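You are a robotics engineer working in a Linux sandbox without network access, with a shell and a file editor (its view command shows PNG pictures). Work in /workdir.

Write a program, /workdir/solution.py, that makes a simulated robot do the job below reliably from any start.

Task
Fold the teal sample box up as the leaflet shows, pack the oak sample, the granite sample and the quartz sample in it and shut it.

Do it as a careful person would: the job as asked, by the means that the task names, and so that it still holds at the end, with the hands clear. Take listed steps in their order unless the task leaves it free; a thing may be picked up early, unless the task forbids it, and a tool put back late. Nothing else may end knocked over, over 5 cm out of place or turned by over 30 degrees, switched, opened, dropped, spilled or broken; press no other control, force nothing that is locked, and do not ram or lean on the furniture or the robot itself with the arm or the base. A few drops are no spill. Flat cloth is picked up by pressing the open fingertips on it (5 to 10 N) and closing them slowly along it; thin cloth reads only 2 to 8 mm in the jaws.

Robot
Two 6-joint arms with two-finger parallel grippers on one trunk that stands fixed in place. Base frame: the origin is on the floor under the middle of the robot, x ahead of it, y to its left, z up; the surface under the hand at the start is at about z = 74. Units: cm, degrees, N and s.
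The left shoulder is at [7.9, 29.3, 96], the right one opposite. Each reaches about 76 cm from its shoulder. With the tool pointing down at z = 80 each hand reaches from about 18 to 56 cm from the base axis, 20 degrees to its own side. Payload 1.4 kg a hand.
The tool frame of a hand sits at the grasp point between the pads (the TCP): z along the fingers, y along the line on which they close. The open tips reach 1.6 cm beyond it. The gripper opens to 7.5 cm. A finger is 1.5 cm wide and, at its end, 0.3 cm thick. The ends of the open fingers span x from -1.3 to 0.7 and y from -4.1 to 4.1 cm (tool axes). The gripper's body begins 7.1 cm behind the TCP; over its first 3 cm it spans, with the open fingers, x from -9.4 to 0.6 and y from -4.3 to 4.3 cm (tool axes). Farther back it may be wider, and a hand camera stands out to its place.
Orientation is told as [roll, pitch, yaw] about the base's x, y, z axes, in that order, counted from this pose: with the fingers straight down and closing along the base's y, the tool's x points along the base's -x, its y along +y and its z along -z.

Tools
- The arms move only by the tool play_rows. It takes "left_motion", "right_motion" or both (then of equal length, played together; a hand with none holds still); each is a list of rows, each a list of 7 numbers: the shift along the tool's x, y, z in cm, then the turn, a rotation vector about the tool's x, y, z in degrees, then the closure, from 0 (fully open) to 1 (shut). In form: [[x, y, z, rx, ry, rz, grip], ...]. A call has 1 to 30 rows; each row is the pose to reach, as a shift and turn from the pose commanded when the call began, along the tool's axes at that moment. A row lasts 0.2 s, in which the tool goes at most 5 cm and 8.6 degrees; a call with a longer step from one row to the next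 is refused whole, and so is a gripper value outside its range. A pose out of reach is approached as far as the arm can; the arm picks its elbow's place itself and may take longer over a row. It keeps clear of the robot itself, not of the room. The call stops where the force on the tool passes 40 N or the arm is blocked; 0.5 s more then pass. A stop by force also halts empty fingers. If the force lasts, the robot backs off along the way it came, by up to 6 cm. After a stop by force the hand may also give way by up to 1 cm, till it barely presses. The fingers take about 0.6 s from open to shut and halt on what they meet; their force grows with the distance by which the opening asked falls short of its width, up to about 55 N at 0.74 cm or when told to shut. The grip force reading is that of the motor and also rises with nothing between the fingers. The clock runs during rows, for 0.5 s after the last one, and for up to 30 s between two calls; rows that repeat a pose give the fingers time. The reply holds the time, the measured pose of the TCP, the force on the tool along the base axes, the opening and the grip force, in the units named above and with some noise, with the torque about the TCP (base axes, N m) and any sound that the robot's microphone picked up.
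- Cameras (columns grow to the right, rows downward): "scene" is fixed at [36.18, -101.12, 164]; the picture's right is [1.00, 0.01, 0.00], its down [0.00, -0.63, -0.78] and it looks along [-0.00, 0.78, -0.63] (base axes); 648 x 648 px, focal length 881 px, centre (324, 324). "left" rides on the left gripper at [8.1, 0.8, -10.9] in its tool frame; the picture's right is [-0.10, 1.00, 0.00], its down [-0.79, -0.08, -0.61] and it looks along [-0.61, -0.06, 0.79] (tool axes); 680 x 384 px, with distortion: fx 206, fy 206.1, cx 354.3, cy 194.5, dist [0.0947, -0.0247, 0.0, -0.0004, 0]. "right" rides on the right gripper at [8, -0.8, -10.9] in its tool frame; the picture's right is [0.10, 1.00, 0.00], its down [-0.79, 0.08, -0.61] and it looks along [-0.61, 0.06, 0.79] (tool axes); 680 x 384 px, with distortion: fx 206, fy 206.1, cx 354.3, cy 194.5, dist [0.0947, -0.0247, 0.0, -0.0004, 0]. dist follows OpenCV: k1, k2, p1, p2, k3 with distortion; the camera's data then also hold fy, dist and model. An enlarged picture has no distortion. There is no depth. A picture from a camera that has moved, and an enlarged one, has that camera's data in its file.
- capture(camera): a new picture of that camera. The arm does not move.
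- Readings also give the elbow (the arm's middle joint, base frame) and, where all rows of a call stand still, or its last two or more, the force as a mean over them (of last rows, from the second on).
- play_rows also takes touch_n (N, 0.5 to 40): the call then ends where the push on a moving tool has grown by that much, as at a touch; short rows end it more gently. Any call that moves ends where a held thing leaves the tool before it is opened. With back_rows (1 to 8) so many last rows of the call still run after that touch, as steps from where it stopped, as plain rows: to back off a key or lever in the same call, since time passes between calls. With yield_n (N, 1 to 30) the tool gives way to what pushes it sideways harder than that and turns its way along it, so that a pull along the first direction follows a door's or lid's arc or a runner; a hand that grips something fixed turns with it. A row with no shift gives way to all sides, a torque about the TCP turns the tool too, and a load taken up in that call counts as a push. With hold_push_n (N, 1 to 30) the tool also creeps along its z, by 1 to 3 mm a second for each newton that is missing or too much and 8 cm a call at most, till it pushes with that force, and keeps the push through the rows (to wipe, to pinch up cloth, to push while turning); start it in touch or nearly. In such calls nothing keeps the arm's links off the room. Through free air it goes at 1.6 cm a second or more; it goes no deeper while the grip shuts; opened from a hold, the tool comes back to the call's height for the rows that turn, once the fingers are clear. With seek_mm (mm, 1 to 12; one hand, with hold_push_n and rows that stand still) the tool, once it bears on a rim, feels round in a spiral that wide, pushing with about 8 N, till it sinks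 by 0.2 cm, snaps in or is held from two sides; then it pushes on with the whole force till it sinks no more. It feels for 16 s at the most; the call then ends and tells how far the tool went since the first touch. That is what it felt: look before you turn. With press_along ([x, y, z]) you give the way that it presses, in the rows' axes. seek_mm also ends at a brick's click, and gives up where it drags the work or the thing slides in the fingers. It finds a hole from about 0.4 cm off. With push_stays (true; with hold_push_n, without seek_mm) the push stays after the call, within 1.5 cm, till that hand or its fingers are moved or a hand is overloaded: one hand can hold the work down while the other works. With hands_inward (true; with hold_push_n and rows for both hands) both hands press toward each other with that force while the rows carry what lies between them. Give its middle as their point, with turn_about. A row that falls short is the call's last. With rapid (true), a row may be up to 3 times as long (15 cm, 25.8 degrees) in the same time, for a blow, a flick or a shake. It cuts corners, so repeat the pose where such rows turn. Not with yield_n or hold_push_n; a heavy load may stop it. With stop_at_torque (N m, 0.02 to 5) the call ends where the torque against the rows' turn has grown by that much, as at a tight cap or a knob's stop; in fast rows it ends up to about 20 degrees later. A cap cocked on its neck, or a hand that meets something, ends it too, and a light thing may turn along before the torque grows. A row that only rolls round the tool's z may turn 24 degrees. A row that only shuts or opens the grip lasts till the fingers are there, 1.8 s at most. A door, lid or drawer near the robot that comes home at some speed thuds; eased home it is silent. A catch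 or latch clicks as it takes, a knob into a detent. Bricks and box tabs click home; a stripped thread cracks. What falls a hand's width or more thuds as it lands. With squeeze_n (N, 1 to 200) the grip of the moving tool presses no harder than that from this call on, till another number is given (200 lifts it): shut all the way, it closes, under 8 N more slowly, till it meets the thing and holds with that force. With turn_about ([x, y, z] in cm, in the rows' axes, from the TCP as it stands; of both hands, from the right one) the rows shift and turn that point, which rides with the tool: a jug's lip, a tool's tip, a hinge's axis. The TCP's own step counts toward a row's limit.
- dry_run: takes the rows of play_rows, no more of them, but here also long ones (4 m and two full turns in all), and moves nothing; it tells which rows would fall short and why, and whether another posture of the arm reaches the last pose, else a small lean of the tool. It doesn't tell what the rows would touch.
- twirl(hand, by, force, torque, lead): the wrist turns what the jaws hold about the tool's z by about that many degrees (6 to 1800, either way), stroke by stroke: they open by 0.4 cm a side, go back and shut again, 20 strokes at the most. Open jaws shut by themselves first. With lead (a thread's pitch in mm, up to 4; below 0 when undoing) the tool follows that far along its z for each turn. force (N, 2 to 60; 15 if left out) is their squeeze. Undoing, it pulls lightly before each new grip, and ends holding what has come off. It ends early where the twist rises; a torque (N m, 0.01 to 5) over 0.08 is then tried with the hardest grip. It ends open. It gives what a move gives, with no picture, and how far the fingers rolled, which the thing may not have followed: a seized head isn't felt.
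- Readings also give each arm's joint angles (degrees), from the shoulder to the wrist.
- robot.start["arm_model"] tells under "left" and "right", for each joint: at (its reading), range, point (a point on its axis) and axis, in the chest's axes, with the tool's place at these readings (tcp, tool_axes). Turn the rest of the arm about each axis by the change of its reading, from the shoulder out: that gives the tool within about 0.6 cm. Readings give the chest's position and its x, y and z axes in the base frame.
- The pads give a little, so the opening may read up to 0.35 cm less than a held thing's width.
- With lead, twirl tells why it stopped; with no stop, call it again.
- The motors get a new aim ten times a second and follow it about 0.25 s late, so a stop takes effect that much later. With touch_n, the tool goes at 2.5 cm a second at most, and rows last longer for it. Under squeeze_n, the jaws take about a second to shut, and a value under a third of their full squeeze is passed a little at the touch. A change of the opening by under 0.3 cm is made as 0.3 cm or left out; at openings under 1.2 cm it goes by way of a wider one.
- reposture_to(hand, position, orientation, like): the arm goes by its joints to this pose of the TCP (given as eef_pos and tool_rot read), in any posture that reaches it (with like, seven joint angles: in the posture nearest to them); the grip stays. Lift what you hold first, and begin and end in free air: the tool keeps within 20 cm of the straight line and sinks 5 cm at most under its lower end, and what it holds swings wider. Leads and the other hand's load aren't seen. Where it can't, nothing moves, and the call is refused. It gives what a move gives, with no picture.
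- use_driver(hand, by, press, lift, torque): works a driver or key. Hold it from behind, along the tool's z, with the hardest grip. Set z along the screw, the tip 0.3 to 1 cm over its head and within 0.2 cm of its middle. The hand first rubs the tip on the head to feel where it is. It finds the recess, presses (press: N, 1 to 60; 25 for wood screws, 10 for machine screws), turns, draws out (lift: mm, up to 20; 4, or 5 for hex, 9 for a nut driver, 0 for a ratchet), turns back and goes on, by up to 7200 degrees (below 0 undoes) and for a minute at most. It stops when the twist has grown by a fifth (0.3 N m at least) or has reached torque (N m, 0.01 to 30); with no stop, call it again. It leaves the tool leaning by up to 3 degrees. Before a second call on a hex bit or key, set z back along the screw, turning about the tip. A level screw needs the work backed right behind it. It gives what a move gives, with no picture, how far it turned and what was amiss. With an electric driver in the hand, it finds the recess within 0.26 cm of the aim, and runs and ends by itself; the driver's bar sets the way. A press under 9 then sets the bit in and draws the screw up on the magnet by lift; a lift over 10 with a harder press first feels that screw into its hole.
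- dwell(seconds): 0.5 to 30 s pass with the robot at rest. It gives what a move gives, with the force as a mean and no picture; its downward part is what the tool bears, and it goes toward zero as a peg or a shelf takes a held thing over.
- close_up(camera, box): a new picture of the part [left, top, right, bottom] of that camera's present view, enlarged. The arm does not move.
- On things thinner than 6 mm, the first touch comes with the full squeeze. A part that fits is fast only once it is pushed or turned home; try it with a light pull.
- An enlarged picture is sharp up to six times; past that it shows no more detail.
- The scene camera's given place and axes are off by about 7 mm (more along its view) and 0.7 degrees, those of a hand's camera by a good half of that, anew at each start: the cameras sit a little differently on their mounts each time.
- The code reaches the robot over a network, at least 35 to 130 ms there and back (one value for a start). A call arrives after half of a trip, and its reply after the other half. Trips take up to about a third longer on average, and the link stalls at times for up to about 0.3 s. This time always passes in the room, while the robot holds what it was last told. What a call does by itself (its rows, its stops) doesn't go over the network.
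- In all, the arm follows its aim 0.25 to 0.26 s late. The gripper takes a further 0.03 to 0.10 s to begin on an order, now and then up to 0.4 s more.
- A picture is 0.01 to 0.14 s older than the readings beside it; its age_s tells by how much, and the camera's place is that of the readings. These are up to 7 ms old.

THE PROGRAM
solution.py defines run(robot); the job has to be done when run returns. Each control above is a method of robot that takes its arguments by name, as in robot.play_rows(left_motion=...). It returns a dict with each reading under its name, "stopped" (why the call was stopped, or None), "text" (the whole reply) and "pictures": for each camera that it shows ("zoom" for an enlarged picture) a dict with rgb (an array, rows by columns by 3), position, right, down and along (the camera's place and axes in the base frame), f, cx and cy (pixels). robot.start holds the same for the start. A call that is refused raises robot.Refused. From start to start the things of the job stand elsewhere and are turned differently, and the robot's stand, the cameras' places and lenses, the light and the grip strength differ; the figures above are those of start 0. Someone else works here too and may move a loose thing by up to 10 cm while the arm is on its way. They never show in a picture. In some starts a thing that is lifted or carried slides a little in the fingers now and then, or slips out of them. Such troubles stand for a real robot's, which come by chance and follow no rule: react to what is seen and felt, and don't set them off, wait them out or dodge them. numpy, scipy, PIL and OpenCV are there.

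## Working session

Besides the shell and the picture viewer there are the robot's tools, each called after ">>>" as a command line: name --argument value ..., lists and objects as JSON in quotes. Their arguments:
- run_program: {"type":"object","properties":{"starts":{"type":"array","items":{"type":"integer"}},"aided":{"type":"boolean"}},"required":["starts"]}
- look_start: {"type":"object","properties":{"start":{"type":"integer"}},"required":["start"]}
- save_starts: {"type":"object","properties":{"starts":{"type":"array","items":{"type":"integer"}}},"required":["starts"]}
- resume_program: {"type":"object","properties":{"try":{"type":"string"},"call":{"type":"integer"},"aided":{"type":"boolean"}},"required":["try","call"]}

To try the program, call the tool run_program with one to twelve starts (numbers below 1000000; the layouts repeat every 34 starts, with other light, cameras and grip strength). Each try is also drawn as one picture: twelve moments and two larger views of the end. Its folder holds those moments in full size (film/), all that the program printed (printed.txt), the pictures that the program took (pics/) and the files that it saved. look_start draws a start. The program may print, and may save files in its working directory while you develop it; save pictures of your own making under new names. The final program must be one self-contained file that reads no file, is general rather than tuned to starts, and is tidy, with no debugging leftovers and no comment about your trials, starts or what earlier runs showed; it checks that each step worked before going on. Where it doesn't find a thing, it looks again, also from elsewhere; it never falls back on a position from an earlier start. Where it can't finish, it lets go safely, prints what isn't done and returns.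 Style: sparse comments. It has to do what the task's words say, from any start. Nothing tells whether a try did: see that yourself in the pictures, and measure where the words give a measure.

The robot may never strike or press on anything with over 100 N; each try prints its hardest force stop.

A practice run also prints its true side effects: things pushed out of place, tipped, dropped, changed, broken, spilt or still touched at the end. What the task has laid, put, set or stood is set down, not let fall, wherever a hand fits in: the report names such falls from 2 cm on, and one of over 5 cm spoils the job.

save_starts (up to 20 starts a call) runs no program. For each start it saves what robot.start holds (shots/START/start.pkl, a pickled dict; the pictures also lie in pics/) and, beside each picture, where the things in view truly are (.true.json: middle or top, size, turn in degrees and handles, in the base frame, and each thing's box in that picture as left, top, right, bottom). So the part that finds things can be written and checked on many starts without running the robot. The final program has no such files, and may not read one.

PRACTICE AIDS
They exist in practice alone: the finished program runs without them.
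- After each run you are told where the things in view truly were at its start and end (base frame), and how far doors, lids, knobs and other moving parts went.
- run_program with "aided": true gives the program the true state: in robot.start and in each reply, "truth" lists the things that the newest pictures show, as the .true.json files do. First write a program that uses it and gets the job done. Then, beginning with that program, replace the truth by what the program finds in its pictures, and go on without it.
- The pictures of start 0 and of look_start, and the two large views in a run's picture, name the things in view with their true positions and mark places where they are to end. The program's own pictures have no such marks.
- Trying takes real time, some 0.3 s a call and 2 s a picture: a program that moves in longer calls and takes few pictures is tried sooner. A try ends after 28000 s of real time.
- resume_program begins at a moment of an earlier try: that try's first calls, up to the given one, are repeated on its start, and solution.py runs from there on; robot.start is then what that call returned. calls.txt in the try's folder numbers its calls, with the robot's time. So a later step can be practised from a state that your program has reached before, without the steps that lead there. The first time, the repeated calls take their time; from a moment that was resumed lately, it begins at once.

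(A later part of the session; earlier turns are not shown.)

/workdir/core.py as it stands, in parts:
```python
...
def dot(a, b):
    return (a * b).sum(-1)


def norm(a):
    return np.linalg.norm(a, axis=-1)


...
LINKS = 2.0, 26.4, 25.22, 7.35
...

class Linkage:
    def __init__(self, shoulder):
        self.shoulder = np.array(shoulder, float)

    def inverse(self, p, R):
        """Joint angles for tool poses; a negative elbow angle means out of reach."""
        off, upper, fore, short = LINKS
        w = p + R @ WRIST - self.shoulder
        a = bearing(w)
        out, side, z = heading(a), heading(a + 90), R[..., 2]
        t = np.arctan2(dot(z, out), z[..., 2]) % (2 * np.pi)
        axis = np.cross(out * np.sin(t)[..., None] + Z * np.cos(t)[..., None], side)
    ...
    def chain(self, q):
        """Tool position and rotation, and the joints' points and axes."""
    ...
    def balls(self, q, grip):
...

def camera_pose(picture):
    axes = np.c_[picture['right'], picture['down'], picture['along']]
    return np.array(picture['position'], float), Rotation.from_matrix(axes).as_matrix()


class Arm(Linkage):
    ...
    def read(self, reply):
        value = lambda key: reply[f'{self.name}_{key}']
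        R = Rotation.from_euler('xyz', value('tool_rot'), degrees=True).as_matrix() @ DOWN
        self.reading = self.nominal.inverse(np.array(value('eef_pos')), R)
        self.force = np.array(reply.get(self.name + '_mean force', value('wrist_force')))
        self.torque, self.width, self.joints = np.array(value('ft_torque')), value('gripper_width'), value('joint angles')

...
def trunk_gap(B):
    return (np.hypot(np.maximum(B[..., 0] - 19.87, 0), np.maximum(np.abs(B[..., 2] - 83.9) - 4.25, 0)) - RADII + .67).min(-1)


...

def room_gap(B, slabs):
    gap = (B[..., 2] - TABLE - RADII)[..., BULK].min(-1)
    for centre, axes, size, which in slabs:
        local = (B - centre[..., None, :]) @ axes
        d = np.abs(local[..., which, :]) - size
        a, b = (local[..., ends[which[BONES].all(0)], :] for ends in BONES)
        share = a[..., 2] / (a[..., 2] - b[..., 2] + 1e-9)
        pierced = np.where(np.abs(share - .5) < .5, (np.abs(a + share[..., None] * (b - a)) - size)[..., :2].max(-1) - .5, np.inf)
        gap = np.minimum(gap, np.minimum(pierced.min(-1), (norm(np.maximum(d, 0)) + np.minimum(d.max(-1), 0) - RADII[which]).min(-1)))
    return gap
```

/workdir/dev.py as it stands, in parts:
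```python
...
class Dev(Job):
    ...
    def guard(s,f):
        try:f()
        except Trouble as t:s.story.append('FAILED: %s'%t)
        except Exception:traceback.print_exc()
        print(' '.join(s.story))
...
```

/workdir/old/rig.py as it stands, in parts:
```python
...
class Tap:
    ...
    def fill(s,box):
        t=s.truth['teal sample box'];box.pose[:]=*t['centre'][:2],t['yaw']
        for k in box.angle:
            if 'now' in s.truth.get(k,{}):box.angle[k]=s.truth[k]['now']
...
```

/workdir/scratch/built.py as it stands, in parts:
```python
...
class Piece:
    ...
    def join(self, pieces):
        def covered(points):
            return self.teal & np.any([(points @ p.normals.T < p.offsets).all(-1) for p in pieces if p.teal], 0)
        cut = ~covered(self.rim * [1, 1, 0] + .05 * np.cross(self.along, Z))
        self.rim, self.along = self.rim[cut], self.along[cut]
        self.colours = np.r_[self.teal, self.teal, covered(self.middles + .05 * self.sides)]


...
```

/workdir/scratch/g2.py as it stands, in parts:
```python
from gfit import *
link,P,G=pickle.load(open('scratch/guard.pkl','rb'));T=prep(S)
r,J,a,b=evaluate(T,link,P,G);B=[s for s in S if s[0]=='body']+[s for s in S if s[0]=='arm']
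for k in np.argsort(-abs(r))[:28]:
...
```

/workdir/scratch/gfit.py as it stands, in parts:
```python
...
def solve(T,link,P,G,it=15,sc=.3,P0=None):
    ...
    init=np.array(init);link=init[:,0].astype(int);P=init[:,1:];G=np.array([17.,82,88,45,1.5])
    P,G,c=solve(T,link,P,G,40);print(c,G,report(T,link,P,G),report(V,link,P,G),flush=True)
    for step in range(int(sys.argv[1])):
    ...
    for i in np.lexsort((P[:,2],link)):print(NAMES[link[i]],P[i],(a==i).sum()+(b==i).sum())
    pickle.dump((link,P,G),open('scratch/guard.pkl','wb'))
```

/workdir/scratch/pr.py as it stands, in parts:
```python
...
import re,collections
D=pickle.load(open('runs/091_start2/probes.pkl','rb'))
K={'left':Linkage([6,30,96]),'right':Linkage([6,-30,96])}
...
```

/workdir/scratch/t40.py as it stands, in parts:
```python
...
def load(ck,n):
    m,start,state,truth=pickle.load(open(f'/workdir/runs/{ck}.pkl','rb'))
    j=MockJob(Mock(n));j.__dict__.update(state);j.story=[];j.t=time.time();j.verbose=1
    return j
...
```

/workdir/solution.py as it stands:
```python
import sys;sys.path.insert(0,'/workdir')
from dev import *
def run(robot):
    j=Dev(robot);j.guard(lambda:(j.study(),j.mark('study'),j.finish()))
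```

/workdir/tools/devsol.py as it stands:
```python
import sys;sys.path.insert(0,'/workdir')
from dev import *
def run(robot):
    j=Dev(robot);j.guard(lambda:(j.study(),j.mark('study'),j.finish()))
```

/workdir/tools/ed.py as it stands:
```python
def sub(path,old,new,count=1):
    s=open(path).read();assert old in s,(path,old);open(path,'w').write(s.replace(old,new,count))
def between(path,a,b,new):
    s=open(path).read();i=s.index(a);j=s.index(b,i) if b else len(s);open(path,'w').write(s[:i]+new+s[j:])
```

```bash
cd /workdir; grep -n "\.balls(\|\.told(\|trunk_gap\|arm_gap\|RADII\|\.swept" core.py box.py sight.py room.py arms.py survey.py moves.py packing.py job.py mock.py | cut -c1-230; cat packing.py
```

```text
core.py:84:RADII = np.r_[FINGER[:, 3], FINGER[:, 3], BODY[:, 3], 3.7, 3.8, 5, [3.3] * 6, [5.5] * 3]
core.py:85:ALL = np.ones(len(RADII), bool)
core.py:86:BULK = ~np.isin(np.arange(len(RADII)), [i + first for i in (0, 1, 2, 5) for first in (0, len(FINGER))])
core.py:204:        return self.nominal.balls(q - self.offset, grip)
core.py:208:        return arm_gap(self.balls(self.parked, 0), self.other.balls(q, 0)) < 10
core.py:219:            if height <= 2 or self.slack(up) > 0 and trunk_gap(self.told(up, .5)) > 0:
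core.py:224:def trunk_gap(B):
core.py:225:    return (np.hypot(np.maximum(B[..., 0] - 19.87, 0), np.maximum(np.abs(B[..., 2] - 83.9) - 4.25, 0)) - RADII + .67).min(-1)
core.py:228:def arm_gap(A, B):
core.py:230:    B, radii = B.reshape(-1, 3), np.tile(RADII, B.size // 3 // len(RADII))
core.py:232:    return ((np.sqrt(np.maximum(square, 0)) - radii).min(-1) - RADII).min(-1)
core.py:236:    gap = (B[..., 2] - TABLE - RADII)[..., BULK].min(-1)
core.py:243:        gap = np.minimum(gap, np.minimum(pierced.min(-1), (norm(np.maximum(d, 0)) + np.minimum(d.max(-1), 0) - RADII[which]).min(-1)))
arms.py:40:            true, told, unloaded = arm.balls(q[part], grip), arm.told(command, grip), arm.told(q[part], grip)
arms.py:41:            room = np.minimum(margin[part], np.min([arm.slack(command) / 4, trunk_gap(told) + .2, trunk_gap(unloaded) + .2], (0, 2)))
arms.py:47:                gaps = arm_gap(true[left], avoid[0]), arm_gap(told[left], avoid[1]), arm_gap(unloaded[left], avoid[1])
arms.py:52:                self.q, self.points, self.command, self.swept = q[part[i]], points[part[i]], command[i], (true[i], told[i])
arms.py:63:        told = arm.told(q, grip)
arms.py:64:        room = trunk_gap(told) + 1, room_gap(arm.balls(q, grip), slabs), arm.slack(q) + 7, arm.tip(q=q)[..., 2] - TABLE - 1
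arms.py:65:        return np.min(room, 0), arm_gap(told, other)
survey.py:38:        return route(arm, arm.q, q, self.slabs(), grip, other.told(np.array([other.q, other.now]), other.grip), 14)
survey.py:86:        B = arm.balls(q, 0)
survey.py:87:        free = (trunk_gap(B) > 3) & (arm_gap(B, arm.other.balls(arm.other.q, 0)) > 4) & (room_gap(B, self.slabs()) > 3)
moves.py:57:                holder = Stroke(arm.other, rotations, [spot], -Z * force, TIP, grip, (tilt_of(rotations) / 30) ** 2 + cost, slabs, stroke.swept)
moves.py:58:                if stroke.score + holder.score > found[0] and route(arm, arm.parked, stroke.q[0], self.slabs(box), 1, np.r_[holder.swept], 5)[0] > .2:
packing.py:47:        wide = room_gap(arm.balls(pick, 0), slabs) > 0
packing.py:171:                                avoid=[balls[8:-1] for balls in swing.swept])) for swing in swings if swing.margin > -.5 for s in (-4, 0, 4)]
mock.py:14:                P,Q=p+m[:,:3]@R.T,R@turn(m[:,3:6]);q=a.inverse(P,Q);g=trunk_gap(a.balls(q,m[-1,6])).min()
from moves import *

# ---- Packing and shutting

SLOTS = np.array([[0, .3, 90], [-5.5, .3, 90], [5.5, .3, 90]])
LID = [{'back wall': wall, 'lid': lid} for wall, lid in [*grid(range(0, 91, 15), range(0, 91, 15)), (7, 0), (88, 80), (88, 86), (88, 95)]]


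def in_room(box, poses):
    return np.c_[box.point('floor', *poses[:, :2].T)[:, :2], poses[:, 2] + box.pose[2]]


def apart(a, b):
    """From one pose of a sample to another: along it, across it, and the turn."""
    return np.abs(np.r_[((b - a) @ turn(Z, a[2]))[:2], wrap(2 * (b - a)[2]) / 2])


class Packer(Folder):
    def glance(self, arm, name, guess):
        """Where a hand that hovers over a sample sees it."""
        views = self.look(arm, placed(rectangle(9, 7, 1), guess))
        score, pose = find_sample(views, name, guess + grid(np.arange(-4, 5, 2), np.arange(-4, 5, 2), (-30, 0, 30)))
        self.log('glance %.2f' % score, name, pose, apart(guess, pose), self.robot.truth.get(name + ' sample', {}).get('centre'))  #dev
        return pose if score > .7 else None

    def check_place(self, arm, name):
        """A last look before touching a sample; from then on it has to be found again."""
        start, seen = self.loose[name], self.glance(arm, name, self.loose[name])
        if seen is not None and (apart(start, seen) < [1.2, .7, 9]).all():
            self.lost = [name]
            return self.laid.discard(name)
        self.loose[name], self.lost = (start, [name]) if seen is None else (seen, [])
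        raise Trouble(f'the {name} sample is not where it was')

    def carry(self, box, name, goals, costs=0):
        """Takes a sample by its width and sets it down in the best of the given poses."""
        start = self.loose[name]
        goal, here, there, pitch = grid(range(len(goals)), (0, 180), (0, 180), np.arange(-40, 41, 10)).T
        goals, costs = goals[goal.astype(int)], (costs + np.zeros(len(goals)))[goal.astype(int)]
        ends = np.stack([start + np.outer(here, Z), goals + np.outer(there, Z)], 1)[:, [0, 0, 1, 1]]
        R = turn(Z, ends[..., 2]) @ DOWN @ turn(Y, pitch[:, None])
        points = ends * [1, 1, 0] + np.outer(TABLE + np.array([4.5, .7, 8, .9]), Z)
        slabs = self.slabs(box, spared=[name])
        stroke = best(Stroke(arm, R, points, grip=.27, cost=np.abs(pitch) / 20 + costs, slabs=slabs) for arm in self.arms)
        yield stroke.margin
        arm, (above, pick, over, put), goal = stroke.arm, stroke.q, goals[stroke.choice]
        wide = room_gap(arm.balls(pick, 0), slabs) > 0
        self.go(arm, above, 0 if wide else .17, squeeze_n=30)
        self.settle(arm, above)
        self.check_place(arm, name)
        self.must({arm: [arm.q + pick - above]}, speed=1.5)
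        self.settle(arm, pick, .35)
        self.jaws(arm, 1, 6)
        self.tell(arm, 'grip', stroke.points[1])  #dev
        try:
            self.check_grip(arm)
            self.must({arm: [arm.raised(pick, 8)]}, speed=2, carrying=True)
            self.set_down(arm, over, put, True)
        except Trouble:
            self.jaws(arm, 1, 6)
            if arm.width > 1 and arm.tip()[2] > TABLE + 2:
                self.set_down(arm, arm.raised(pick, 8), pick)
            raise
        self.laid.add(name)
        self.jaws(arm, 0)
        seen = self.glance(arm, name, goal)
        if seen is not None:
            self.loose[name], self.lost = seen, []

    def check_grip(self, arm):
        if not 4.1 < arm.width < 4.9:
            raise Trouble('the sample is not held')

    def set_down(self, arm, over, put, check=False):
        low = arm.raised(put, 2.4)
        self.go(arm, over, speed=3, carrying=True)
        self.settle(arm, over, carrying=True)
        if check:
            self.check_grip(arm)
            self.confirm(arm)
        self.must({arm: [arm.q + low - over]}, speed=1.5, carrying=True)
        self.settle(arm, low, carrying=True)
        self.must({arm: [arm.q + arm.raised(put, -1.3) - low]}, speed=1, carrying=True)
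        self.tell(arm, 'put', arm.tip(q=put))  #dev
        if check and arm.tip()[2] > arm.tip(q=put)[2] + 1.5:
            raise Trouble('the sample does not go down')
        self.play({arm: [arm.q + arm.raised(put, -.3) - arm.raised(put, -1.3)]}, rest=0)
        self.jaws(arm, .28)
        self.must({arm: [arm.raised(put, 2), over]}, speed=2, rest=0)

    def others(self, name):
        """Points on the outlines of the other loose samples."""
        return [placed(rectangle(5, 2.3, 0), at) for other, at in self.loose.items() if other != name]

    def drag(self, box, name):
        """Draws a sample toward the middle of an arm's reach, with a fingertip on its top."""
        start, taken = self.loose[name], np.concatenate([spread_over(box)] + self.others(name))
        R, strokes, slabs = leaning([0, 20, 35, 50], 30), [], self.slabs(box, spared=[name])
        for aside in (0, -30, 30, -60, 60):
            way = heading(bearing([38, 36 * np.sign(start[1]), 0] - start) + aside)
            path = start + np.outer([0, 4, 8, 12], way)
            if path[-1, 0] > self.edge + 6 and min(sample_gap(pose, taken) for pose in path[1:]) > 1:
                strokes += [Stroke(arm, R, path * [1, 1, 0] + (TABLE + 2) * Z - .8 * way, np.outer([0, 4, 4, 4], way) - 8 * Z,
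                                   cost=(tilt_of(R) / 40) ** 2 + abs(aside) / 60, slabs=slabs) for arm in self.arms]
        yield best(strokes).margin if strokes else -1
        stroke = best(strokes)
        arm = stroke.arm
        self.go(arm, arm.raised(stroke.q[0], 2), 1)
        self.check_place(arm, name)
        self.loose[name] = np.r_[stroke.points[-1, :2], start[2]]  #dev
        self.land(arm, stroke.q[0], near=.3)
        self.tell(arm, 'landed', stroke.points[0])  #dev
        self.must({arm: stroke.command[:1]}, speed=1)
        self.tell(arm, 'pressing', stroke.points[0])  #dev
        if arm.tip()[2] < TABLE + 1:
            raise Trouble(f'the finger slid off the {name} sample')
        self.must({arm: stroke.command[1:]}, speed=1)
        self.tell(arm, 'dragged', stroke.points[-1])  #dev
        self.release(arm)

    def fetch(self, box, name, goals, costs=0):
        if next(self.carry(box, name, self.loose[name][None])) > .3:
            return self.carry(box, name, goals, costs)
        return self.drag(box, name)

    def lift_lid(self, box, top=60):
        """Lifts the lid by a wing, so that it stays far enough off the table for a finger to get under."""
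        axis = box.crease('back wall')[1]
        angle = np.r_[0, np.linspace(0, top, 5), top / 2, top / 2]
        swung = box.folded({'back wall': .7 * angle, 'lid': .3 * angle})
        leans = np.tile(np.arange(-30, 11, 10.), 2)
        R = turn(axis, leans[:, None] + angle) @ (turn(Z, box.pose[2] + np.repeat([90, 270], 5)) @ DOWN)[:, None]
        slabs = self.slabs(swung, ['lid'], WINGS)
        stroke = best(Stroke(arm, R, swung.point('lid', u, 23.5, np.array([5.3, *[1.6] * 6, 6])), grip=.55, cost=np.abs(leans + 20) / 30, slabs=slabs)
                      for arm in self.arms for u in (-9.2, 9.2))
        yield stroke.margin
        self.stirred = [LID, any_angle('left wing', 60), any_angle('right wing', 60)]
        arm, q = stroke.arm, stroke.q
        self.take_hold(arm, *q[:2], .55, 15)
        self.must({arm: q[2:6]}, speed=2, spin=5, rest=5)
        self.must({arm: q[6:7]}, speed=2, spin=5)
        self.jaws(arm, .55)
        self.must({arm: q[7:]}, speed=2, rest=0)

    def shut(self, box):
        """One hand swings the lid over and down. The other first keeps the box from sliding, then tucks the flap in behind the front wall."""
        _, axis, out, up = box.crease('back wall')
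        wall = np.maximum([0, 0, 30, 50, 70, 85, 90, 90, 90, 90, 90, 90], min(box.angle['back wall'], 90))
        lid = np.maximum([0, 0, 16, 26, 30, 32, 42, 55, 65, 75, 82, 92], min(box.angle['lid'], 55))
        swung, slope = box.folded({'back wall': wall, 'lid': lid}), wall + lid
        tips = np.where((slope < 60)[:, None], swung.point('lid', 0, 28.35) - 2 * Z - .3 * out,
                        swung.point('lid', 0, np.interp(slope, [60, 130], [26, 22]), -.5))
        tips[0] += 2 * out
        tips[:, 2] = np.maximum(tips[:, 2], TABLE + .6)
        forces = -arc(out, up, slope)[1] * np.r_[0, 0, np.interp(slope[2:], [0, 60, 155, 165, 172, 182], [0, 1.5, 2.5, 4, 6, 14])][:, None]
        R = turn(axis, -np.interp(slope, [0, 90], [30, 20])) @ leaning([0, 15])[:, None]
        cost, slabs = 2 * np.maximum(R[:, 0, :, 0] @ out, 0) + tilt_of(R[:, -1]) / 30, self.slabs(swung, ['lid', 'flap'])
        swings = [Stroke(arm, R, tips + axis * s, forces, cost=cost + abs(s) / 10, slabs=slabs) for arm in self.arms for s in (-4, 0, 4)]

        flap = min(box.angle['flap'], 100)
        tucked = box.folded({'back wall': 90, 'lid': np.array([65, 65, 65, 75, 79, 79]), 'flap': np.array([flap, flap, 112, 108, 104, 104])})
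        tips = tucked.point('flap', 0, 28.35 + np.array([2.4, 2.4, 2.4, 2.2, 1.8, 1.8]), -.5) + np.outer([-2.5, 0, 0, 0, 0, -3], out)
        tips = np.r_[box.point('floor', 0, [-11.5, -8.9, -8.9], [1, .8, -.15]), tips]
        forces = np.r_[np.outer([0, 0, -7], Z), np.outer([0, 0, 3, 3, 3, 0], out)]
        tips[-1] += Z
        R = turn(axis, 30) @ leaning([0, 15])
        R = R[R[:, :, 0] @ out > -.3]
        cost = bulge(R, out, 3) + tilt_of(R) / 30
        slabs = self.slabs(tucked.folded({'lid': 75, 'flap': 108}), hanging_on('front wall') + ['lid', 'flap'])
        pairs = [(swing, Stroke(swing.arm.other, R, tips + axis * s, forces, cost=cost + abs(s) / 10, slabs=slabs,
                                avoid=[balls[8:-1] for balls in swing.swept])) for swing in swings if swing.margin > -.5 for s in (-4, 0, 4)]
        if not pairs:
            yield -1
        swing, tuck = max(pairs, key=lambda pair: pair[0].score + pair[1].score)
        yield min(swing.margin, tuck.margin)
        self.stirred, self.likely = [LID, any_angle('flap', 0)], LID[-3:]
        arm, helper = swing.arm, tuck.arm
        self.go(helper, tuck.q[0], 1, squeeze_n=200)
        self.settle(helper, tuck.q[0])
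        self.confirm(helper)
        self.must({helper: tuck.command[1:3]}, speed=1)
        self.go(arm, swing.q[0], 1, squeeze_n=200)
        self.settle(arm, swing.q[0], .4)
        self.must({arm: swing.command[1:9]}, speed=2)
        self.tell(arm, 'swung', swing.points[8]); self.peek()  #dev
        self.box = box.folded({'back wall': 90, 'lid': 60})
        self.must({helper: tuck.q[[1, 0, 3]]}, speed=2)
        self.settle(helper, tuck.q[3])
        self.confirm(helper)
        self.must({helper: tuck.command[4:6]}, speed=1)
        self.tell(helper, 'tuck', tuck.points[5]); self.peek()  #dev
        for i in (0, 1):
            self.must({arm: [swing.command[9 + i]], helper: [tuck.command[6 + i]]}, speed=.6)
            self.tell(arm, 'lower', swing.points[9 + i]); self.tell(helper, 'tuck', tuck.points[6 + i]); self.peek()  #dev
        self.must({helper: [tuck.q[-1]]}, speed=1.5, rest=0)
        self.go(helper, helper.parked, 0)
        self.must({arm: swing.command[-1:]}, speed=1)
        self.take(self.robot.dwell(seconds=12))
        self.tell(arm, 'pressed', swing.points[-1]); self.peek()  #dev
        self.release(arm, 6)
```

```bash
cd /workdir; python - <<'E'
import sys;sys.path.insert(0,'tools')
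from ed import *
sub('core.py','''

def camera_pose(picture):''','''
    def shell(self, q, grip):
        p, R, points, axes = self.chain(q)
        spans = np.diff(points[..., 1:5, :], axis=-2) / np.array(LINKS)[1:, None]
        ys, zs = axes[..., 1:5, :], np.concatenate([spans, axes[..., 5:, :]], -2)
        frames, finger = np.stack([np.cross(ys, zs), ys, zs], -2), SHELL['finger'][:, :3] + 3.75 * (1 - grip) * Y
        on_tool = np.vstack([SHELL['hand'][:, :3], SHELL['camera'][:, :3] * [1, np.sign(self.shoulder[1]), 1], finger, finger * [1, -1, 1]])
        parts = [points[..., i + 1, None, :] + balls[:, :3] @ frames[..., i, :, :] for i, balls in enumerate(list(SHELL.values())[:4])]
        return np.concatenate(parts + [p[..., None, :] + on_tool @ np.swapaxes(R, -1, -2)], -2)


def camera_pose(picture):''')
sub('core.py','''

class Linkage:''','''
# The links as the robot's own collision check sees them: x, y, z and radius of balls
SHELL = {}
SHELL_RADII = 0


class Linkage:''')
E
cat > scratch/gput.py <<'E'
import pickle,numpy as np,re,textwrap
link,P,G=pickle.load(open('/workdir/scratch/guard.pkl','rb'))
names=['upper arm','forearm','bend','wrist','hand','camera','finger'];L=[]
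for k,n in enumerate(names):
    Q=P[link==k].copy()
    if k==3:Q[:,:2]=np.c_[-Q[:,1],Q[:,0]]
    Q=Q[np.argsort(Q[:,2])].round(1)+0.
    num=lambda v:re.sub(r'^(-?)0\.',r'\1.',('%g'%v))
    items=['['+',\0'.join(num(v) for v in b)+']' for b in Q]
    L.append(textwrap.fill(f"'{n}':\0np.array([".replace(' ','\0')+', '.join(items)+']),',138,initial_indent='    ',subsequent_indent=' '*(len(n)+18),break_on_hyphens=False).replace('\0',' '))
s=open('/workdir/core.py').read()
a,b=s.index('SHELL = {'),s.index('\n\n\nclass Linkage')
s=s[:a]+'SHELL = {\n'+'\n'.join(L)+"\n}\nSHELL_RADII = np.vstack([*SHELL.values(), SHELL['finger']])[:, 3]"+s[b:]
a,b=s.index('def trunk_gap'),s.index('def room_gap')
s=s[:a]+'''def trunk_gap(B):
    """Least gap between each shell and the beam that carries the arms."""
    d = np.abs(B - [0, 0, %.1f]) - [%.1f, %.1f, %.1f]
    return (norm(np.maximum(d, 0)) + np.minimum(d.max(-1), 0) - SHELL_RADII).min(-1) - %.1f


def arm_gap(A, B):
    """Least gap between each shell in A and all the shells in B."""
    B, radii = B.reshape(-1, 3), np.tile(SHELL_RADII, B.size // 3 // len(SHELL_RADII))
    square = dot(A, A)[..., None] + dot(B, B) - 2 * A @ B.T
    return ((np.sqrt(np.maximum(square, 0)) - radii).min(-1) - SHELL_RADII).min(-1)


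'''%((G[1]+G[2])/2,G[0],G[3],(G[2]-G[1])/2,G[4])+s[b:]
open('/workdir/core.py','w').write(s)
E
cp -r core.py old/core_090.py; python scratch/gput.py; sed -i 's/\.balls(/.shell(/g' scratch/pr.py; python - <<'E'
s=open('/workdir/scratch/pr.py').read();s=s[:s.index('  rows=[]')];open('/workdir/scratch/pr.py','w').write(s)
E
python scratch/pr.py | tail -4; sed -n '/^SHELL =/,/^SHELL_R/p' core.py
sed -e 's/\.balls(/.shell(/g; s/-RADII-RADII/-SHELL_RADII-SHELL_RADII/; s/2<trunk_gap(arm.shell(q,g))<3.5/1.5<trunk_gap(arm.shell(q,g))<3/; s/min()<2:continue/min()<1.5:continue/; s/trunk_gap(arm.shell(q2,g))>-1/trunk_gap(arm.shell(q2,g))>-1.5/; s/2.5<arm_gap(A,B)<5/2<arm_gap(A,B)<4/; s/<2.4:continue/<1.9:continue/; s/(600 if arm is L else 300)/(600 if arm is L else 400)/; s/k<900/k<1400/; s/hi=(45,45,98)/hi=(45,40,98)/' runs/091_start2/solution.py > solution.py; grep -c shell solution.py
```

```text
body 0 501 [-0.9 -0.5 -0.4 -0.1 -0.   0.1  0.3  0.7  2.4]
body 1 399 [-0.7 -0.5 -0.3  0.1  0.5  1.1  2.3  3.9  4.7]
arm 0 875 [-1.2 -0.7 -0.5 -0.2 -0.   0.1  0.4  0.8  1.4]
arm 1 8 [-3.2 -3.1 -2.7 -1.6 -0.7  0.1  0.4  0.5  0.5]
SHELL = {
    'upper arm': np.array([[0, 0, 8, 5.5], [0, 0, 15, 5.5], [0, 0, 21, 5.5], [-2.4, -.4, 28.1, 8]]),
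    'forearm': np.array([[-3.4, -6.2, 7.3, .9], [-2.1, 0, 10.8, 3.5], [1.6, .3, 20.2, 3], [-1.7, -.1, 20.7, 4.1]]),
    'bend': np.array([[0, 0, .4, 5], [-.7, -.1, 8.5, 2.9]]),
    'wrist': np.array([[.2, -7.3, -3.3, 1.6], [1.5, -8.8, -2.7, .8], [-.7, -8, -2.4, 1.8], [0, .1, -1.3, 3.2], [0, -5, -1.1, 2.8],
                       [2.7, -8.9, -.5, .7], [.7, -7.2, -.3, 2.6], [-1.7, -8.1, 0, 1.7], [-.4, -7.4, 1.3, 2.3], [2.2, -9.1, 1.7, .6],
                       [.6, 3.4, 3.5, 1.5]]),
    'hand': np.array([[-9.4, -1.2, -10.5, .5], [-10.1, 2.7, -8.2, .3], [-8.5, 5, -7.8, .3], [-6.5, -6, -7.5, .5], [-7.1, 6.2, -7.4, .3],
                      [-10.1, 3.4, -6.9, .4], [-9.2, -5.7, -6.7, .8], [-1.9, 6.5, -6.5, .5], [-9.1, 6.6, -6, .4], [.3, -6.4, -5.7, .6],
                      [-9.3, -5.8, -4.9, .3]]),
    'camera': np.array([[2.2, .6, -13.8, .7], [8.8, 2.2, -13.2, .3], [9.4, .2, -12.8, .8], [6.1, 0, -12.7, .5], [9.7, 2.2, -12.5, .4],
                        [9.4, .1, -11.2, .5], [7.3, 1.3, -11.2, 1.4]]),
    'finger': np.array([[1, 2.3, -5.4, .4], [1.4, 2.9, -3.4, .3], [-8.3, 1.6, -3.3, .3], [-3.9, 3.3, -1.4, .3], [1.4, .7, .7, .8],
                        [-.3, .7, 3.6, .5]]),
}
SHELL_RADII = np.vstack([*SHELL.values(), SHELL['finger']])[:, 3]
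6
```

>>> run_program --starts '[3]'

```text
start 3: the program ran to its end; ended at 269 s after 2404 calls; force stops 0; side effects: none; picture: runs/092_start3/film.png
truly, at the start (base frame, cm): teal sample box middle [49.7, -4.2, 74.1], turned 133.0 degrees; oak sample middle [54.8, 38.9, 75.0], turned 132.0 degrees; teal sample box inside top [49.6, -4.3, 74.3], turned 133.0 degrees; granite sample middle [45.7, -36.6, 75.0], turned -163.0 degrees; quartz sample middle [61.7, -31.1, 75.0], turned 11.0 degrees; teal sample box right side middle [41.4, 4.7, 74.1], turned to 0.0 degrees (shut 90.0, open 0.0); teal sample box right back ear middle [33.7, -2.6, 74.1], turned to 0.0 degrees (shut 90.0, open 0.0); teal sample box right front ear middle [49.3, 12.0, 74.1], turned to -0.0 degrees (shut 90.0, open 0.0); teal sample box right lid wing middle [26.8, -10.5, 74.1], turned to 0.0 degrees (shut 90.0, open 0.0); teal sample box back wall middle [42.0, -11.4, 74.1], turned to -0.0 degrees (shut 90.0, open 0.0); teal sample box front wall middle [57.5, 3.1, 74.1], turned to -0.0 degrees (shut 90.0, open 0.0); teal sample box wall top middle [59.5, 5.0, 74.1], turned to -0.0 degrees (shut 90.0, open 0.0); teal sample box lid middle [34.6, -18.4, 74.1], turned to -0.0 degrees (shut 90.0, open 0.0); teal sample box inner wall middle [61.5, 6.9, 74.1], turned to -0.0 degrees (shut 90.0, open 0.0); teal sample box lid flap middle [27.6, -25.0, 74.1], turned to 0.0 degrees (shut 90.0, open 0.0); teal sample box left lid wing middle [42.0, -26.6, 74.1], turned to 0.0 degrees (shut 90.0, open 0.0)
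truly, at the end (base frame, cm): teal sample box middle [49.7, -4.2, 74.1], turned 133.0 degrees; oak sample middle [54.8, 38.9, 75.0], turned 132.0 degrees; teal sample box inside top [49.6, -4.3, 74.3], turned 133.0 degrees; granite sample middle [45.7, -36.6, 75.0], turned -163.0 degrees; quartz sample middle [61.7, -31.1, 75.0], turned 11.0 degrees; teal sample box lid flap middle [27.6, -25.0, 74.1], turned to 0.0 degrees (shut 90.0, open 0.0); teal sample box left lid wing middle [42.0, -26.6, 74.1], turned to 0.0 degrees (shut 90.0, open 0.0); teal sample box lid middle [34.6, -18.4, 74.1], turned to -0.0 degrees (shut 90.0, open 0.0); teal sample box right lid wing middle [26.8, -10.5, 74.1], turned to 0.0 degrees (shut 90.0, open 0.0); teal sample box back wall middle [42.0, -11.4, 74.1], turned to -0.0 degrees (shut 90.0, open 0.0); teal sample box left back ear middle [50.3, -20.2, 74.1], turned to 0.0 degrees (shut 90.0, open 0.0); teal sample box right front ear middle [49.3, 12.0, 74.1], turned to -0.0 degrees (shut 90.0, open 0.0); teal sample box right back ear middle [33.7, -2.6, 74.1], turned to 0.0 degrees (shut 90.0, open 0.0); teal sample box right side middle [41.4, 4.7, 74.1], turned to 0.0 degrees (shut 90.0, open 0.0); teal sample box left side middle [58.0, -13.0, 74.1], turned to 0.0 degrees (shut 90.0, open 0.0); teal sample box front wall middle [57.5, 3.1, 74.1], turned to -0.0 degrees (shut 90.0, open 0.0)
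truly, parts that move: teal sample box right side turns from 90 (shut) to 0 (open) degrees: 0 at the start, 0 to 0 on the way, 0 at the end; teal sample box right back ear turns from 90 (shut) to 0 (open) degrees: 0 at the start, 0 to 0 on the way, 0 at the end; teal sample box right front ear turns from 90 (shut) to 0 (open) degrees: -0 at the start, -0 to -0 on the way, -0 at the end; teal sample box right lid wing turns from 90 (shut) to 0 (open) degrees: 0 at the start, 0 to 0 on the way, 0 at the end; teal sample box back wall turns from 90 (shut) to 0 (open) degrees: -0 at the start, -0 to -0 on the way, -0 at the end; teal sample box front wall turns from 90 (shut) to 0 (open) degrees: -0 at the start, -0 to -0 on the way, -0 at the end; teal sample box wall top turns from 90 (shut) to 0 (open) degrees: -0 at the start, -0 to -0 on the way, -0 at the end; teal sample box lid turns from 90 (shut) to 0 (open) degrees: -0 at the start, -0 to -0 on the way, -0 at the end
2400 513.0158874988556
left hand would fall short: row 5 (row 5: the arm would meet the robot's body; short by 4.7 cm and 0.0 degrees; no clear posture reaches the last pose from here)
left hand would fall short: row 5 (row 5: the arm would meet the robot's body; short by 5.0 cm and 0.0 degrees; no clear posture reaches the last pose from here)
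left hand would fall short: row 5 (row 5: the arm would meet the robot's body; short by 4.7 cm and 0.0 degrees; no clear posture reaches the last pose from here)
right hand would fall short: row 6 (row 6: the arm would meet the other arm; short by 5.2 cm and 0.0 degrees; another posture of the arm reaches the last pose)
left hand would fall short: row 6 (row 6: the arm would meet the other arm; short by 5.6 cm and 0.0 degrees; another posture of the arm reaches the last pose)
right hand would fall short: row 6 (row 6: the arm would meet the other arm; short by 6.8 cm and 0.0 degrees; another posture of the arm reaches the last pose)
```

```bash
cd /workdir; cp tools/devsol.py solution.py
sed -i "s#D=pickle.load(open('runs/091_start2/probes.pkl','rb'))#D=pickle.load(open('runs/091_start2/probes.pkl','rb'))*(len(sys.argv)<2 or sys.argv[1]!='new')+pickle.load(open('runs/092_start3/probes.pkl','rb'))#" scratch/pr.py; python scratch/pr.py new
```

```text
1358 ('arm', ((0, ' the other arm'),))
990 ('body', ((0, "e robot's body"),))
26 ('arm', ())
8 ('body', ())
5 ('arm', ((-1, ' the other arm'), (-1, ' the other arm')))
4 ('arm', ((-1, ' the other arm'),))
3 ('arm', ((-1, ' the other arm'), (0, ' the other arm')))
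2 ('arm', ((0, ' the other arm'), (-1, ' the other arm')))
2 ('arm', ((-1, ' the shoulder)'),))
1 ('body', ((-2, ' the shoulder)'),))
1 ('body', ((-1, "e robot's body"),))
body 0 990 [-2.4 -1.6 -1.2 -0.5 -0.   0.2  1.4  1.9  2.7]
body 1 8 [-3.  -2.9 -2.8 -2.4 -2.2 -1.8 -1.7 -1.7 -1.7]
arm 0 1358 [-2.4 -1.5 -1.  -0.5 -0.3 -0.   0.4  0.9  1.6]
arm 1 26 [-2.5 -2.3 -1.8 -1.4 -1.3 -1.1 -1.1 -1.  -1. ]
```

```bash
cd /workdir; python - <<'E'
s=open('scratch/gfit.py').read()
s=s.replace("    P,G,c=solve(T,link,P,G,40)","    link,P,G=pickle.load(open('scratch/guard.pkl','rb'))\n    P,G,c=solve(T,link,P,G,40)").replace("'scratch/guard.pkl','wb'","'scratch/guard2.pkl','wb'").replace('<.15\n','<.12\n').replace('c2<c-3','c2<c-6').replace('c2<c+2','c2<c+4')
open('scratch/gfit.py','w').write(s)
E
export OMP_NUM_THREADS=2; timeout 570 python scratch/gfit.py 40 | paste -sd'|' | sed 's/|\([0-9 ]\)/\n\1/g; s/  */ /g'
```

```text
1239.2856604098542 [15.9 79.1 85.6 43.8 0.3] body [-1.92 -1.24 -0.4 -0.15 0.14 0.81 1.61 2.49] arm [-1.97 -0.72 -0.46 -0.16 0.14 0.48 0.86 1.73] body [-1.95 -1.07 -0.38 -0.15 0.18 0.75 1.69 2.83] arm [-1.2 -0.77 -0.46 -0.18 0.19 0.52 0.84 1.07]
4 48 835 [15.6 79.4 85.3 43.4 0.6] body [-0.59 -0.44 -0.28 -0.1 0.1 0.38 0.91 2.64] arm [-1.01 -0.61 -0.38 -0.15 0.14 0.47 0.9 2.09] 
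 test body [-0.36 -0.31 -0.25 -0.08 0.12 0.45 0.82 1.58] arm [-0.89 -0.72 -0.41 -0.17 0.17 0.5 0.89 1.33]
9 51 739 [15.6 79.5 85.3 43.4 0.6] body [-0.6 -0.43 -0.24 -0.08 0.1 0.33 0.99 2.76] arm [-0.97 -0.58 -0.36 -0.14 0.14 0.44 0.71 2.18] 
 test body [-0.54 -0.34 -0.25 -0.09 0.13 0.42 0.72 1.64] arm [-0.93 -0.71 -0.39 -0.19 0.14 0.48 0.83 1.47]
14 52 723 [15.6 79.6 85.3 43.4 0.6] body [-0.56 -0.41 -0.24 -0.09 0.1 0.34 0.95 2.68] arm [-0.95 -0.59 -0.35 -0.14 0.14 0.43 0.68 2.12] 
 test body [-0.5 -0.34 -0.25 -0.09 0.12 0.4 0.72 1.6 ] arm [-0.91 -0.7 -0.4 -0.18 0.14 0.47 0.73 1.43]
19 56 674 [15.6 79.6 85.3 43.2 0.6] body [-0.55 -0.4 -0.25 -0.09 0.09 0.31 0.86 2.58] arm [-0.92 -0.6 -0.36 -0.14 0.13 0.39 0.66 2.07] 
 test body [-0.41 -0.33 -0.23 -0.1 0.11 0.4 0.68 1.54] arm [-0.97 -0.74 -0.41 -0.18 0.14 0.43 0.64 1.1 ]
24 58 655 [15.5 79.7 85.2 43.2 0.7] body [-0.61 -0.38 -0.25 -0.08 0.09 0.31 0.81 2.6 ] arm [-0.84 -0.6 -0.34 -0.13 0.13 0.38 0.67 2.04] 
 test body [-0.42 -0.28 -0.22 -0.09 0.12 0.39 0.68 1.55] arm [-0.91 -0.69 -0.4 -0.17 0.15 0.4 0.63 1.1 ]
29 58 655 [15.5 79.7 85.2 43.2 0.7] body [-0.61 -0.36 -0.24 -0.08 0.09 0.32 0.81 2.6 ] arm [-0.84 -0.6 -0.34 -0.13 0.13 0.39 0.67 2.04] 
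 test body [-0.42 -0.27 -0.22 -0.09 0.12 0.4 0.68 1.55] arm [-0.91 -0.69 -0.4 -0.17 0.15 0.4 0.63 1.1 ]
34 58 655 [15.5 79.7 85.2 43.2 0.7] body [-0.6 -0.36 -0.24 -0.08 0.09 0.32 0.82 2.6 ] arm [-0.84 -0.6 -0.34 -0.13 0.13 0.39 0.67 2.04] 
 test body [-0.42 -0.27 -0.22 -0.09 0.12 0.4 0.68 1.55] arm [-0.91 -0.69 -0.4 -0.17 0.15 0.4 0.63 1.1 ]
39 58 655 [15.5 79.7 85.2 43.2 0.7] body [-0.6 -0.36 -0.24 -0.08 0.09 0.32 0.82 2.6 ] arm [-0.84 -0.6 -0.34 -0.13 0.13 0.39 0.67 2.04] 
 test body [-0.42 -0.27 -0.22 -0.09 0.12 0.4 0.68 1.55] arm [-0.91 -0.69 -0.4 -0.17 0.15 0.4 0.63 1.1 ]|upper [0. 0. 8. 5.5] 0|upper [ 0.1 0.1 15.9 3.6] 4|upper [ 0.5 -0.3 23.2 4.9] 10|upper [-1.3 5.4 27.9 4.3] 10|fore [-3.6 -4.4 4.3 4.1] 21|fore [-2.8 0.1 13.2 3.7] 19|fore [ 0.1 -0. 20.2 3.3] 18|fore [-1.8 -0. 20.3 3.8] 24|l4 [ 0. -0. 0.3 5. ] 659|l4 [-0.2 -0. 7.1 3.3] 267|l5 [-8. 1.6 -3.5 0.7] 71|l5 [-8. -0.4 -2.7 1.7] 241|l5 [-9.2 -2.3 -1.7 0.4] 130|l5 [-8.7 2. -1.4 1. ] 257|l5 [-0.1 -0. -1.3 3.1] 463|l5 [-7.3 -1. -0.6 2.2] 91|l5 [-4.9 0. -0.5 3. ] 70|l5 [-6.4 0. -0. 3.1] 116|l5 [-8.9 -2.7 0.1 0.5] 170|l5 [-8.5 2.1 0.7 1.1] 300|l5 [-8.4 -1.3 1.6 1.3] 276|l5 [ 0.8 -0. 2.2 2.7] 133|l5 [-8.3 0.6 2.2 1.3] 131|tool [ -9.5 -1.2 -10.4 0.3] 93|tool [-9.6 2.1 -8.4 0.4] 53|tool [-9.4 -5.3 -7.7 0.3] 134|tool [-8.8 5.1 -7.5 0.5] 64|tool [-8.6 -6.2 -6.9 0.4] 86|tool [-5.3 -6.2 -6.8 0.5] 84|tool [-9.6 1.3 -6.7 0.3] 22|tool [-9.2 6.2 -6.7 0.3] 186|tool [-1.5 6.4 -6.6 0.3] 74|tool [-5.1 6.2 -6.3 0.6] 97|tool [-9.4 -6.2 -6.2 0.3] 178|tool [ 0.7 6.1 -6.2 0.3] 99|tool [ 0.3 -6. -5.9 0.7] 315|tool [-9.5 4.6 -5.5 0.4] 62|tool [ 0.5 6.3 -5.4 0.3] 90|tool [-8.7 6.1 -5.1 0.5] 125|tool [-9.1 -4.8 -4.7 0.5] 86|tool [-8. -6.3 -4.6 0.3] 82|tool [ 0.6 5.3 -3.5 0.6] 123|tool [ 0.3 -5.4 -3.4 0.6] 108|tool [-2.4 -4.6 -1.1 0.6] 45|tool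 [-2.6 4.6 -0. 0.3] 44|tool [ 0.5 -4. 1.3 0.6] 169|tool [0.7 4.2 1.5 0.3] 142|cam [ 8.3 1.8 -13.7 0.3] 77|cam [ 9.2 -0. -13.2 0.5] 184|cam [ 5.7 0.2 -12.5 0.5] 48|cam [ 3.5 0.2 -12.4 0.7] 26|cam [ 9.7 1.9 -12.4 0.6] 245|cam [ 10.1 0. -12. 0.3] 251|cam [ 8.9 2. -10.9 0.4] 120|cam [ 8.9 0. -10.8 0.4] 163|finger [-7.2 1.9 -4.1 0.3] 45|finger [ 0.6 0.7 -1. 0.5] 96|finger [-2.2 -0.9 1.5 0.4] 29
```

```bash
cd /workdir; sed -e 's/g=rng.choice(\[0,1,.5\],p=\[.4,.5,.1\])/g=1/; s/g,go=rng.choice(\[0,1,1,.5\],2)/g=go=1/; s/for a in j.arms},0)/for a in j.arms},1,rest=6)/; s/\[arm.other.aside\]},0)/[arm.other.aside]},1)/; s/(600 if arm is L else 400)/(450 if arm is L else 350)/; s/k<1400/k<1100/; s/d=d\/norm(d)\*7/d=d\/norm(d)*9/' runs/092_start3/solution.py > solution.py; grep -n "g=\|j.play" solution.py | cut -c1-150
```

```text
4:    j=Dev(robot);rng=np.random.default_rng(int(robot.start['left_eef_pos'][0]*100));D=[];L,Rt=j.arms
19:    j.play({a:[a.parked] for a in j.arms},1,rest=6)
22:        j.play({arm:[arm.parked],arm.other:[arm.other.aside]},1)
25:            q=pose(arm);g=1
33:    j.play({a:[a.parked] for a in j.arms},1,rest=6)
37:        q,qo=pose(arm,(27,-15,72),(52,25,88)),pose(o,(27,-15,72),(52,25,88));g=go=1
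```

>>> run_program --starts '[4]'

```text
start 4: the program ran to its end; ended at 189 s after 1904 calls; force stops 0; side effects: none; picture: runs/093_start4/film.png
truly, at the start (base frame, cm): teal sample box middle [48.4, -12.3, 74.1], turned 34.0 degrees; oak sample middle [55.4, 32.4, 75.0], turned 36.0 degrees; teal sample box inside top [48.3, -12.2, 74.3], turned 34.0 degrees; granite sample middle [33.1, -32.4, 75.0], turned -8.0 degrees; quartz sample middle [35.2, -47.4, 75.0], turned 74.0 degrees; teal sample box left lid wing middle [27.5, -1.0, 74.1], turned to 0.0 degrees (shut 90.0, open 0.0); teal sample box lid middle [36.9, 4.9, 74.1], turned to 0.0 degrees (shut 90.0, open 0.0); teal sample box lid flap middle [31.5, 12.9, 74.1], turned to -0.0 degrees (shut 90.0, open 0.0); teal sample box left back ear middle [32.5, -10.3, 74.1], turned to 0.0 degrees (shut 90.0, open 0.0); teal sample box back wall middle [42.5, -3.5, 74.1], turned to -0.0 degrees (shut 90.0, open 0.0); teal sample box right lid wing middle [45.9, 11.3, 74.1], turned to 0.0 degrees (shut 90.0, open 0.0); teal sample box left side middle [38.4, -19.1, 74.1], turned to 0.0 degrees (shut 90.0, open 0.0); teal sample box left front ear middle [44.4, -28.0, 74.1], turned to -0.0 degrees (shut 90.0, open 0.0); teal sample box right back ear middle [52.6, 3.2, 74.1], turned to 0.0 degrees (shut 90.0, open 0.0); teal sample box right side middle [58.5, -5.5, 74.1], turned to 0.0 degrees (shut 90.0, open 0.0); teal sample box front wall middle [54.4, -21.1, 74.1], turned to -0.0 degrees (shut 90.0, open 0.0)
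truly, at the end (base frame, cm): teal sample box middle [48.4, -12.3, 74.1], turned 34.0 degrees; oak sample middle [55.4, 32.4, 75.0], turned 36.0 degrees; teal sample box inside top [48.3, -12.2, 74.3], turned 34.0 degrees; granite sample middle [33.1, -32.4, 75.0], turned -8.0 degrees; quartz sample middle [35.2, -47.4, 75.0], turned 74.0 degrees; teal sample box left side middle [38.4, -19.1, 74.1], turned to 0.0 degrees (shut 90.0, open 0.0); teal sample box left front ear middle [44.4, -28.0, 74.1], turned to -0.0 degrees (shut 90.0, open 0.0); teal sample box lid flap middle [31.5, 12.9, 74.1], turned to -0.0 degrees (shut 90.0, open 0.0); teal sample box left back ear middle [32.5, -10.3, 74.1], turned to 0.0 degrees (shut 90.0, open 0.0); teal sample box right lid wing middle [45.9, 11.3, 74.1], turned to 0.0 degrees (shut 90.0, open 0.0); teal sample box front wall middle [54.4, -21.1, 74.1], turned to -0.0 degrees (shut 90.0, open 0.0); teal sample box lid middle [36.9, 4.9, 74.1], turned to 0.0 degrees (shut 90.0, open 0.0); teal sample box wall top middle [55.9, -23.4, 74.1], turned to -0.0 degrees (shut 90.0, open 0.0); teal sample box inner wall middle [57.5, -25.7, 74.1], turned to -0.0 degrees (shut 90.0, open 0.0); teal sample box back wall middle [42.5, -3.5, 74.1], turned to -0.0 degrees (shut 90.0, open 0.0); teal sample box left lid wing middle [27.5, -1.0, 74.1], turned to 0.0 degrees (shut 90.0, open 0.0)
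truly, parts that move: teal sample box left lid wing turns from 90 (shut) to 0 (open) degrees: 0 at the start, 0 to 0 on the way, 0 at the end; teal sample box lid turns from 90 (shut) to 0 (open) degrees: 0 at the start, 0 to 0 on the way, 0 at the end; teal sample box lid flap turns from 90 (shut) to 0 (open) degrees: -0 at the start, -0 to -0 on the way, -0 at the end; teal sample box left back ear turns from 90 (shut) to 0 (open) degrees: 0 at the start, 0 to 0 on the way, 0 at the end; teal sample box back wall turns from 90 (shut) to 0 (open) degrees: -0 at the start, -0 to -0 on the way, -0 at the end; teal sample box right lid wing turns from 90 (shut) to 0 (open) degrees: 0 at the start, 0 to 0 on the way, 0 at the end; teal sample box left side turns from 90 (shut) to 0 (open) degrees: 0 at the start, 0 to 0 on the way, 0 at the end; teal sample box left front ear turns from 90 (shut) to 0 (open) degrees: -0 at the start, -0 to -0 on the way, -0 at the end
1900 328.5317747592926
left hand would fall short: row 5 (row 5: the arm would meet the robot's body; short by 6.3 cm and 0.0 degrees; no clear posture reaches the last pose from here)
left hand would fall short: row 5 (row 5: the arm would meet the robot's body; short by 3.1 cm and 0.0 degrees; no clear posture reaches the last pose from here)
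left hand would fall short: row 5 (row 5: the arm would meet the robot's body; short by 3.5 cm and 0.0 degrees; no clear posture reaches the last pose from here)
right hand would fall short: row 6 (row 6: the arm would meet the other arm; short by 5.5 cm and 0.0 degrees; another posture of the arm reaches the last pose)
left hand would fall short: row 6 (row 6: the arm would meet the other arm; short by 6.2 cm and 0.0 degrees; another posture of the arm reaches the last pose)
right hand would fall short: row 6 (row 6: the arm would meet the other arm; short by 7.2 cm and 0.0 degrees; another posture of the arm reaches the last pose)
```

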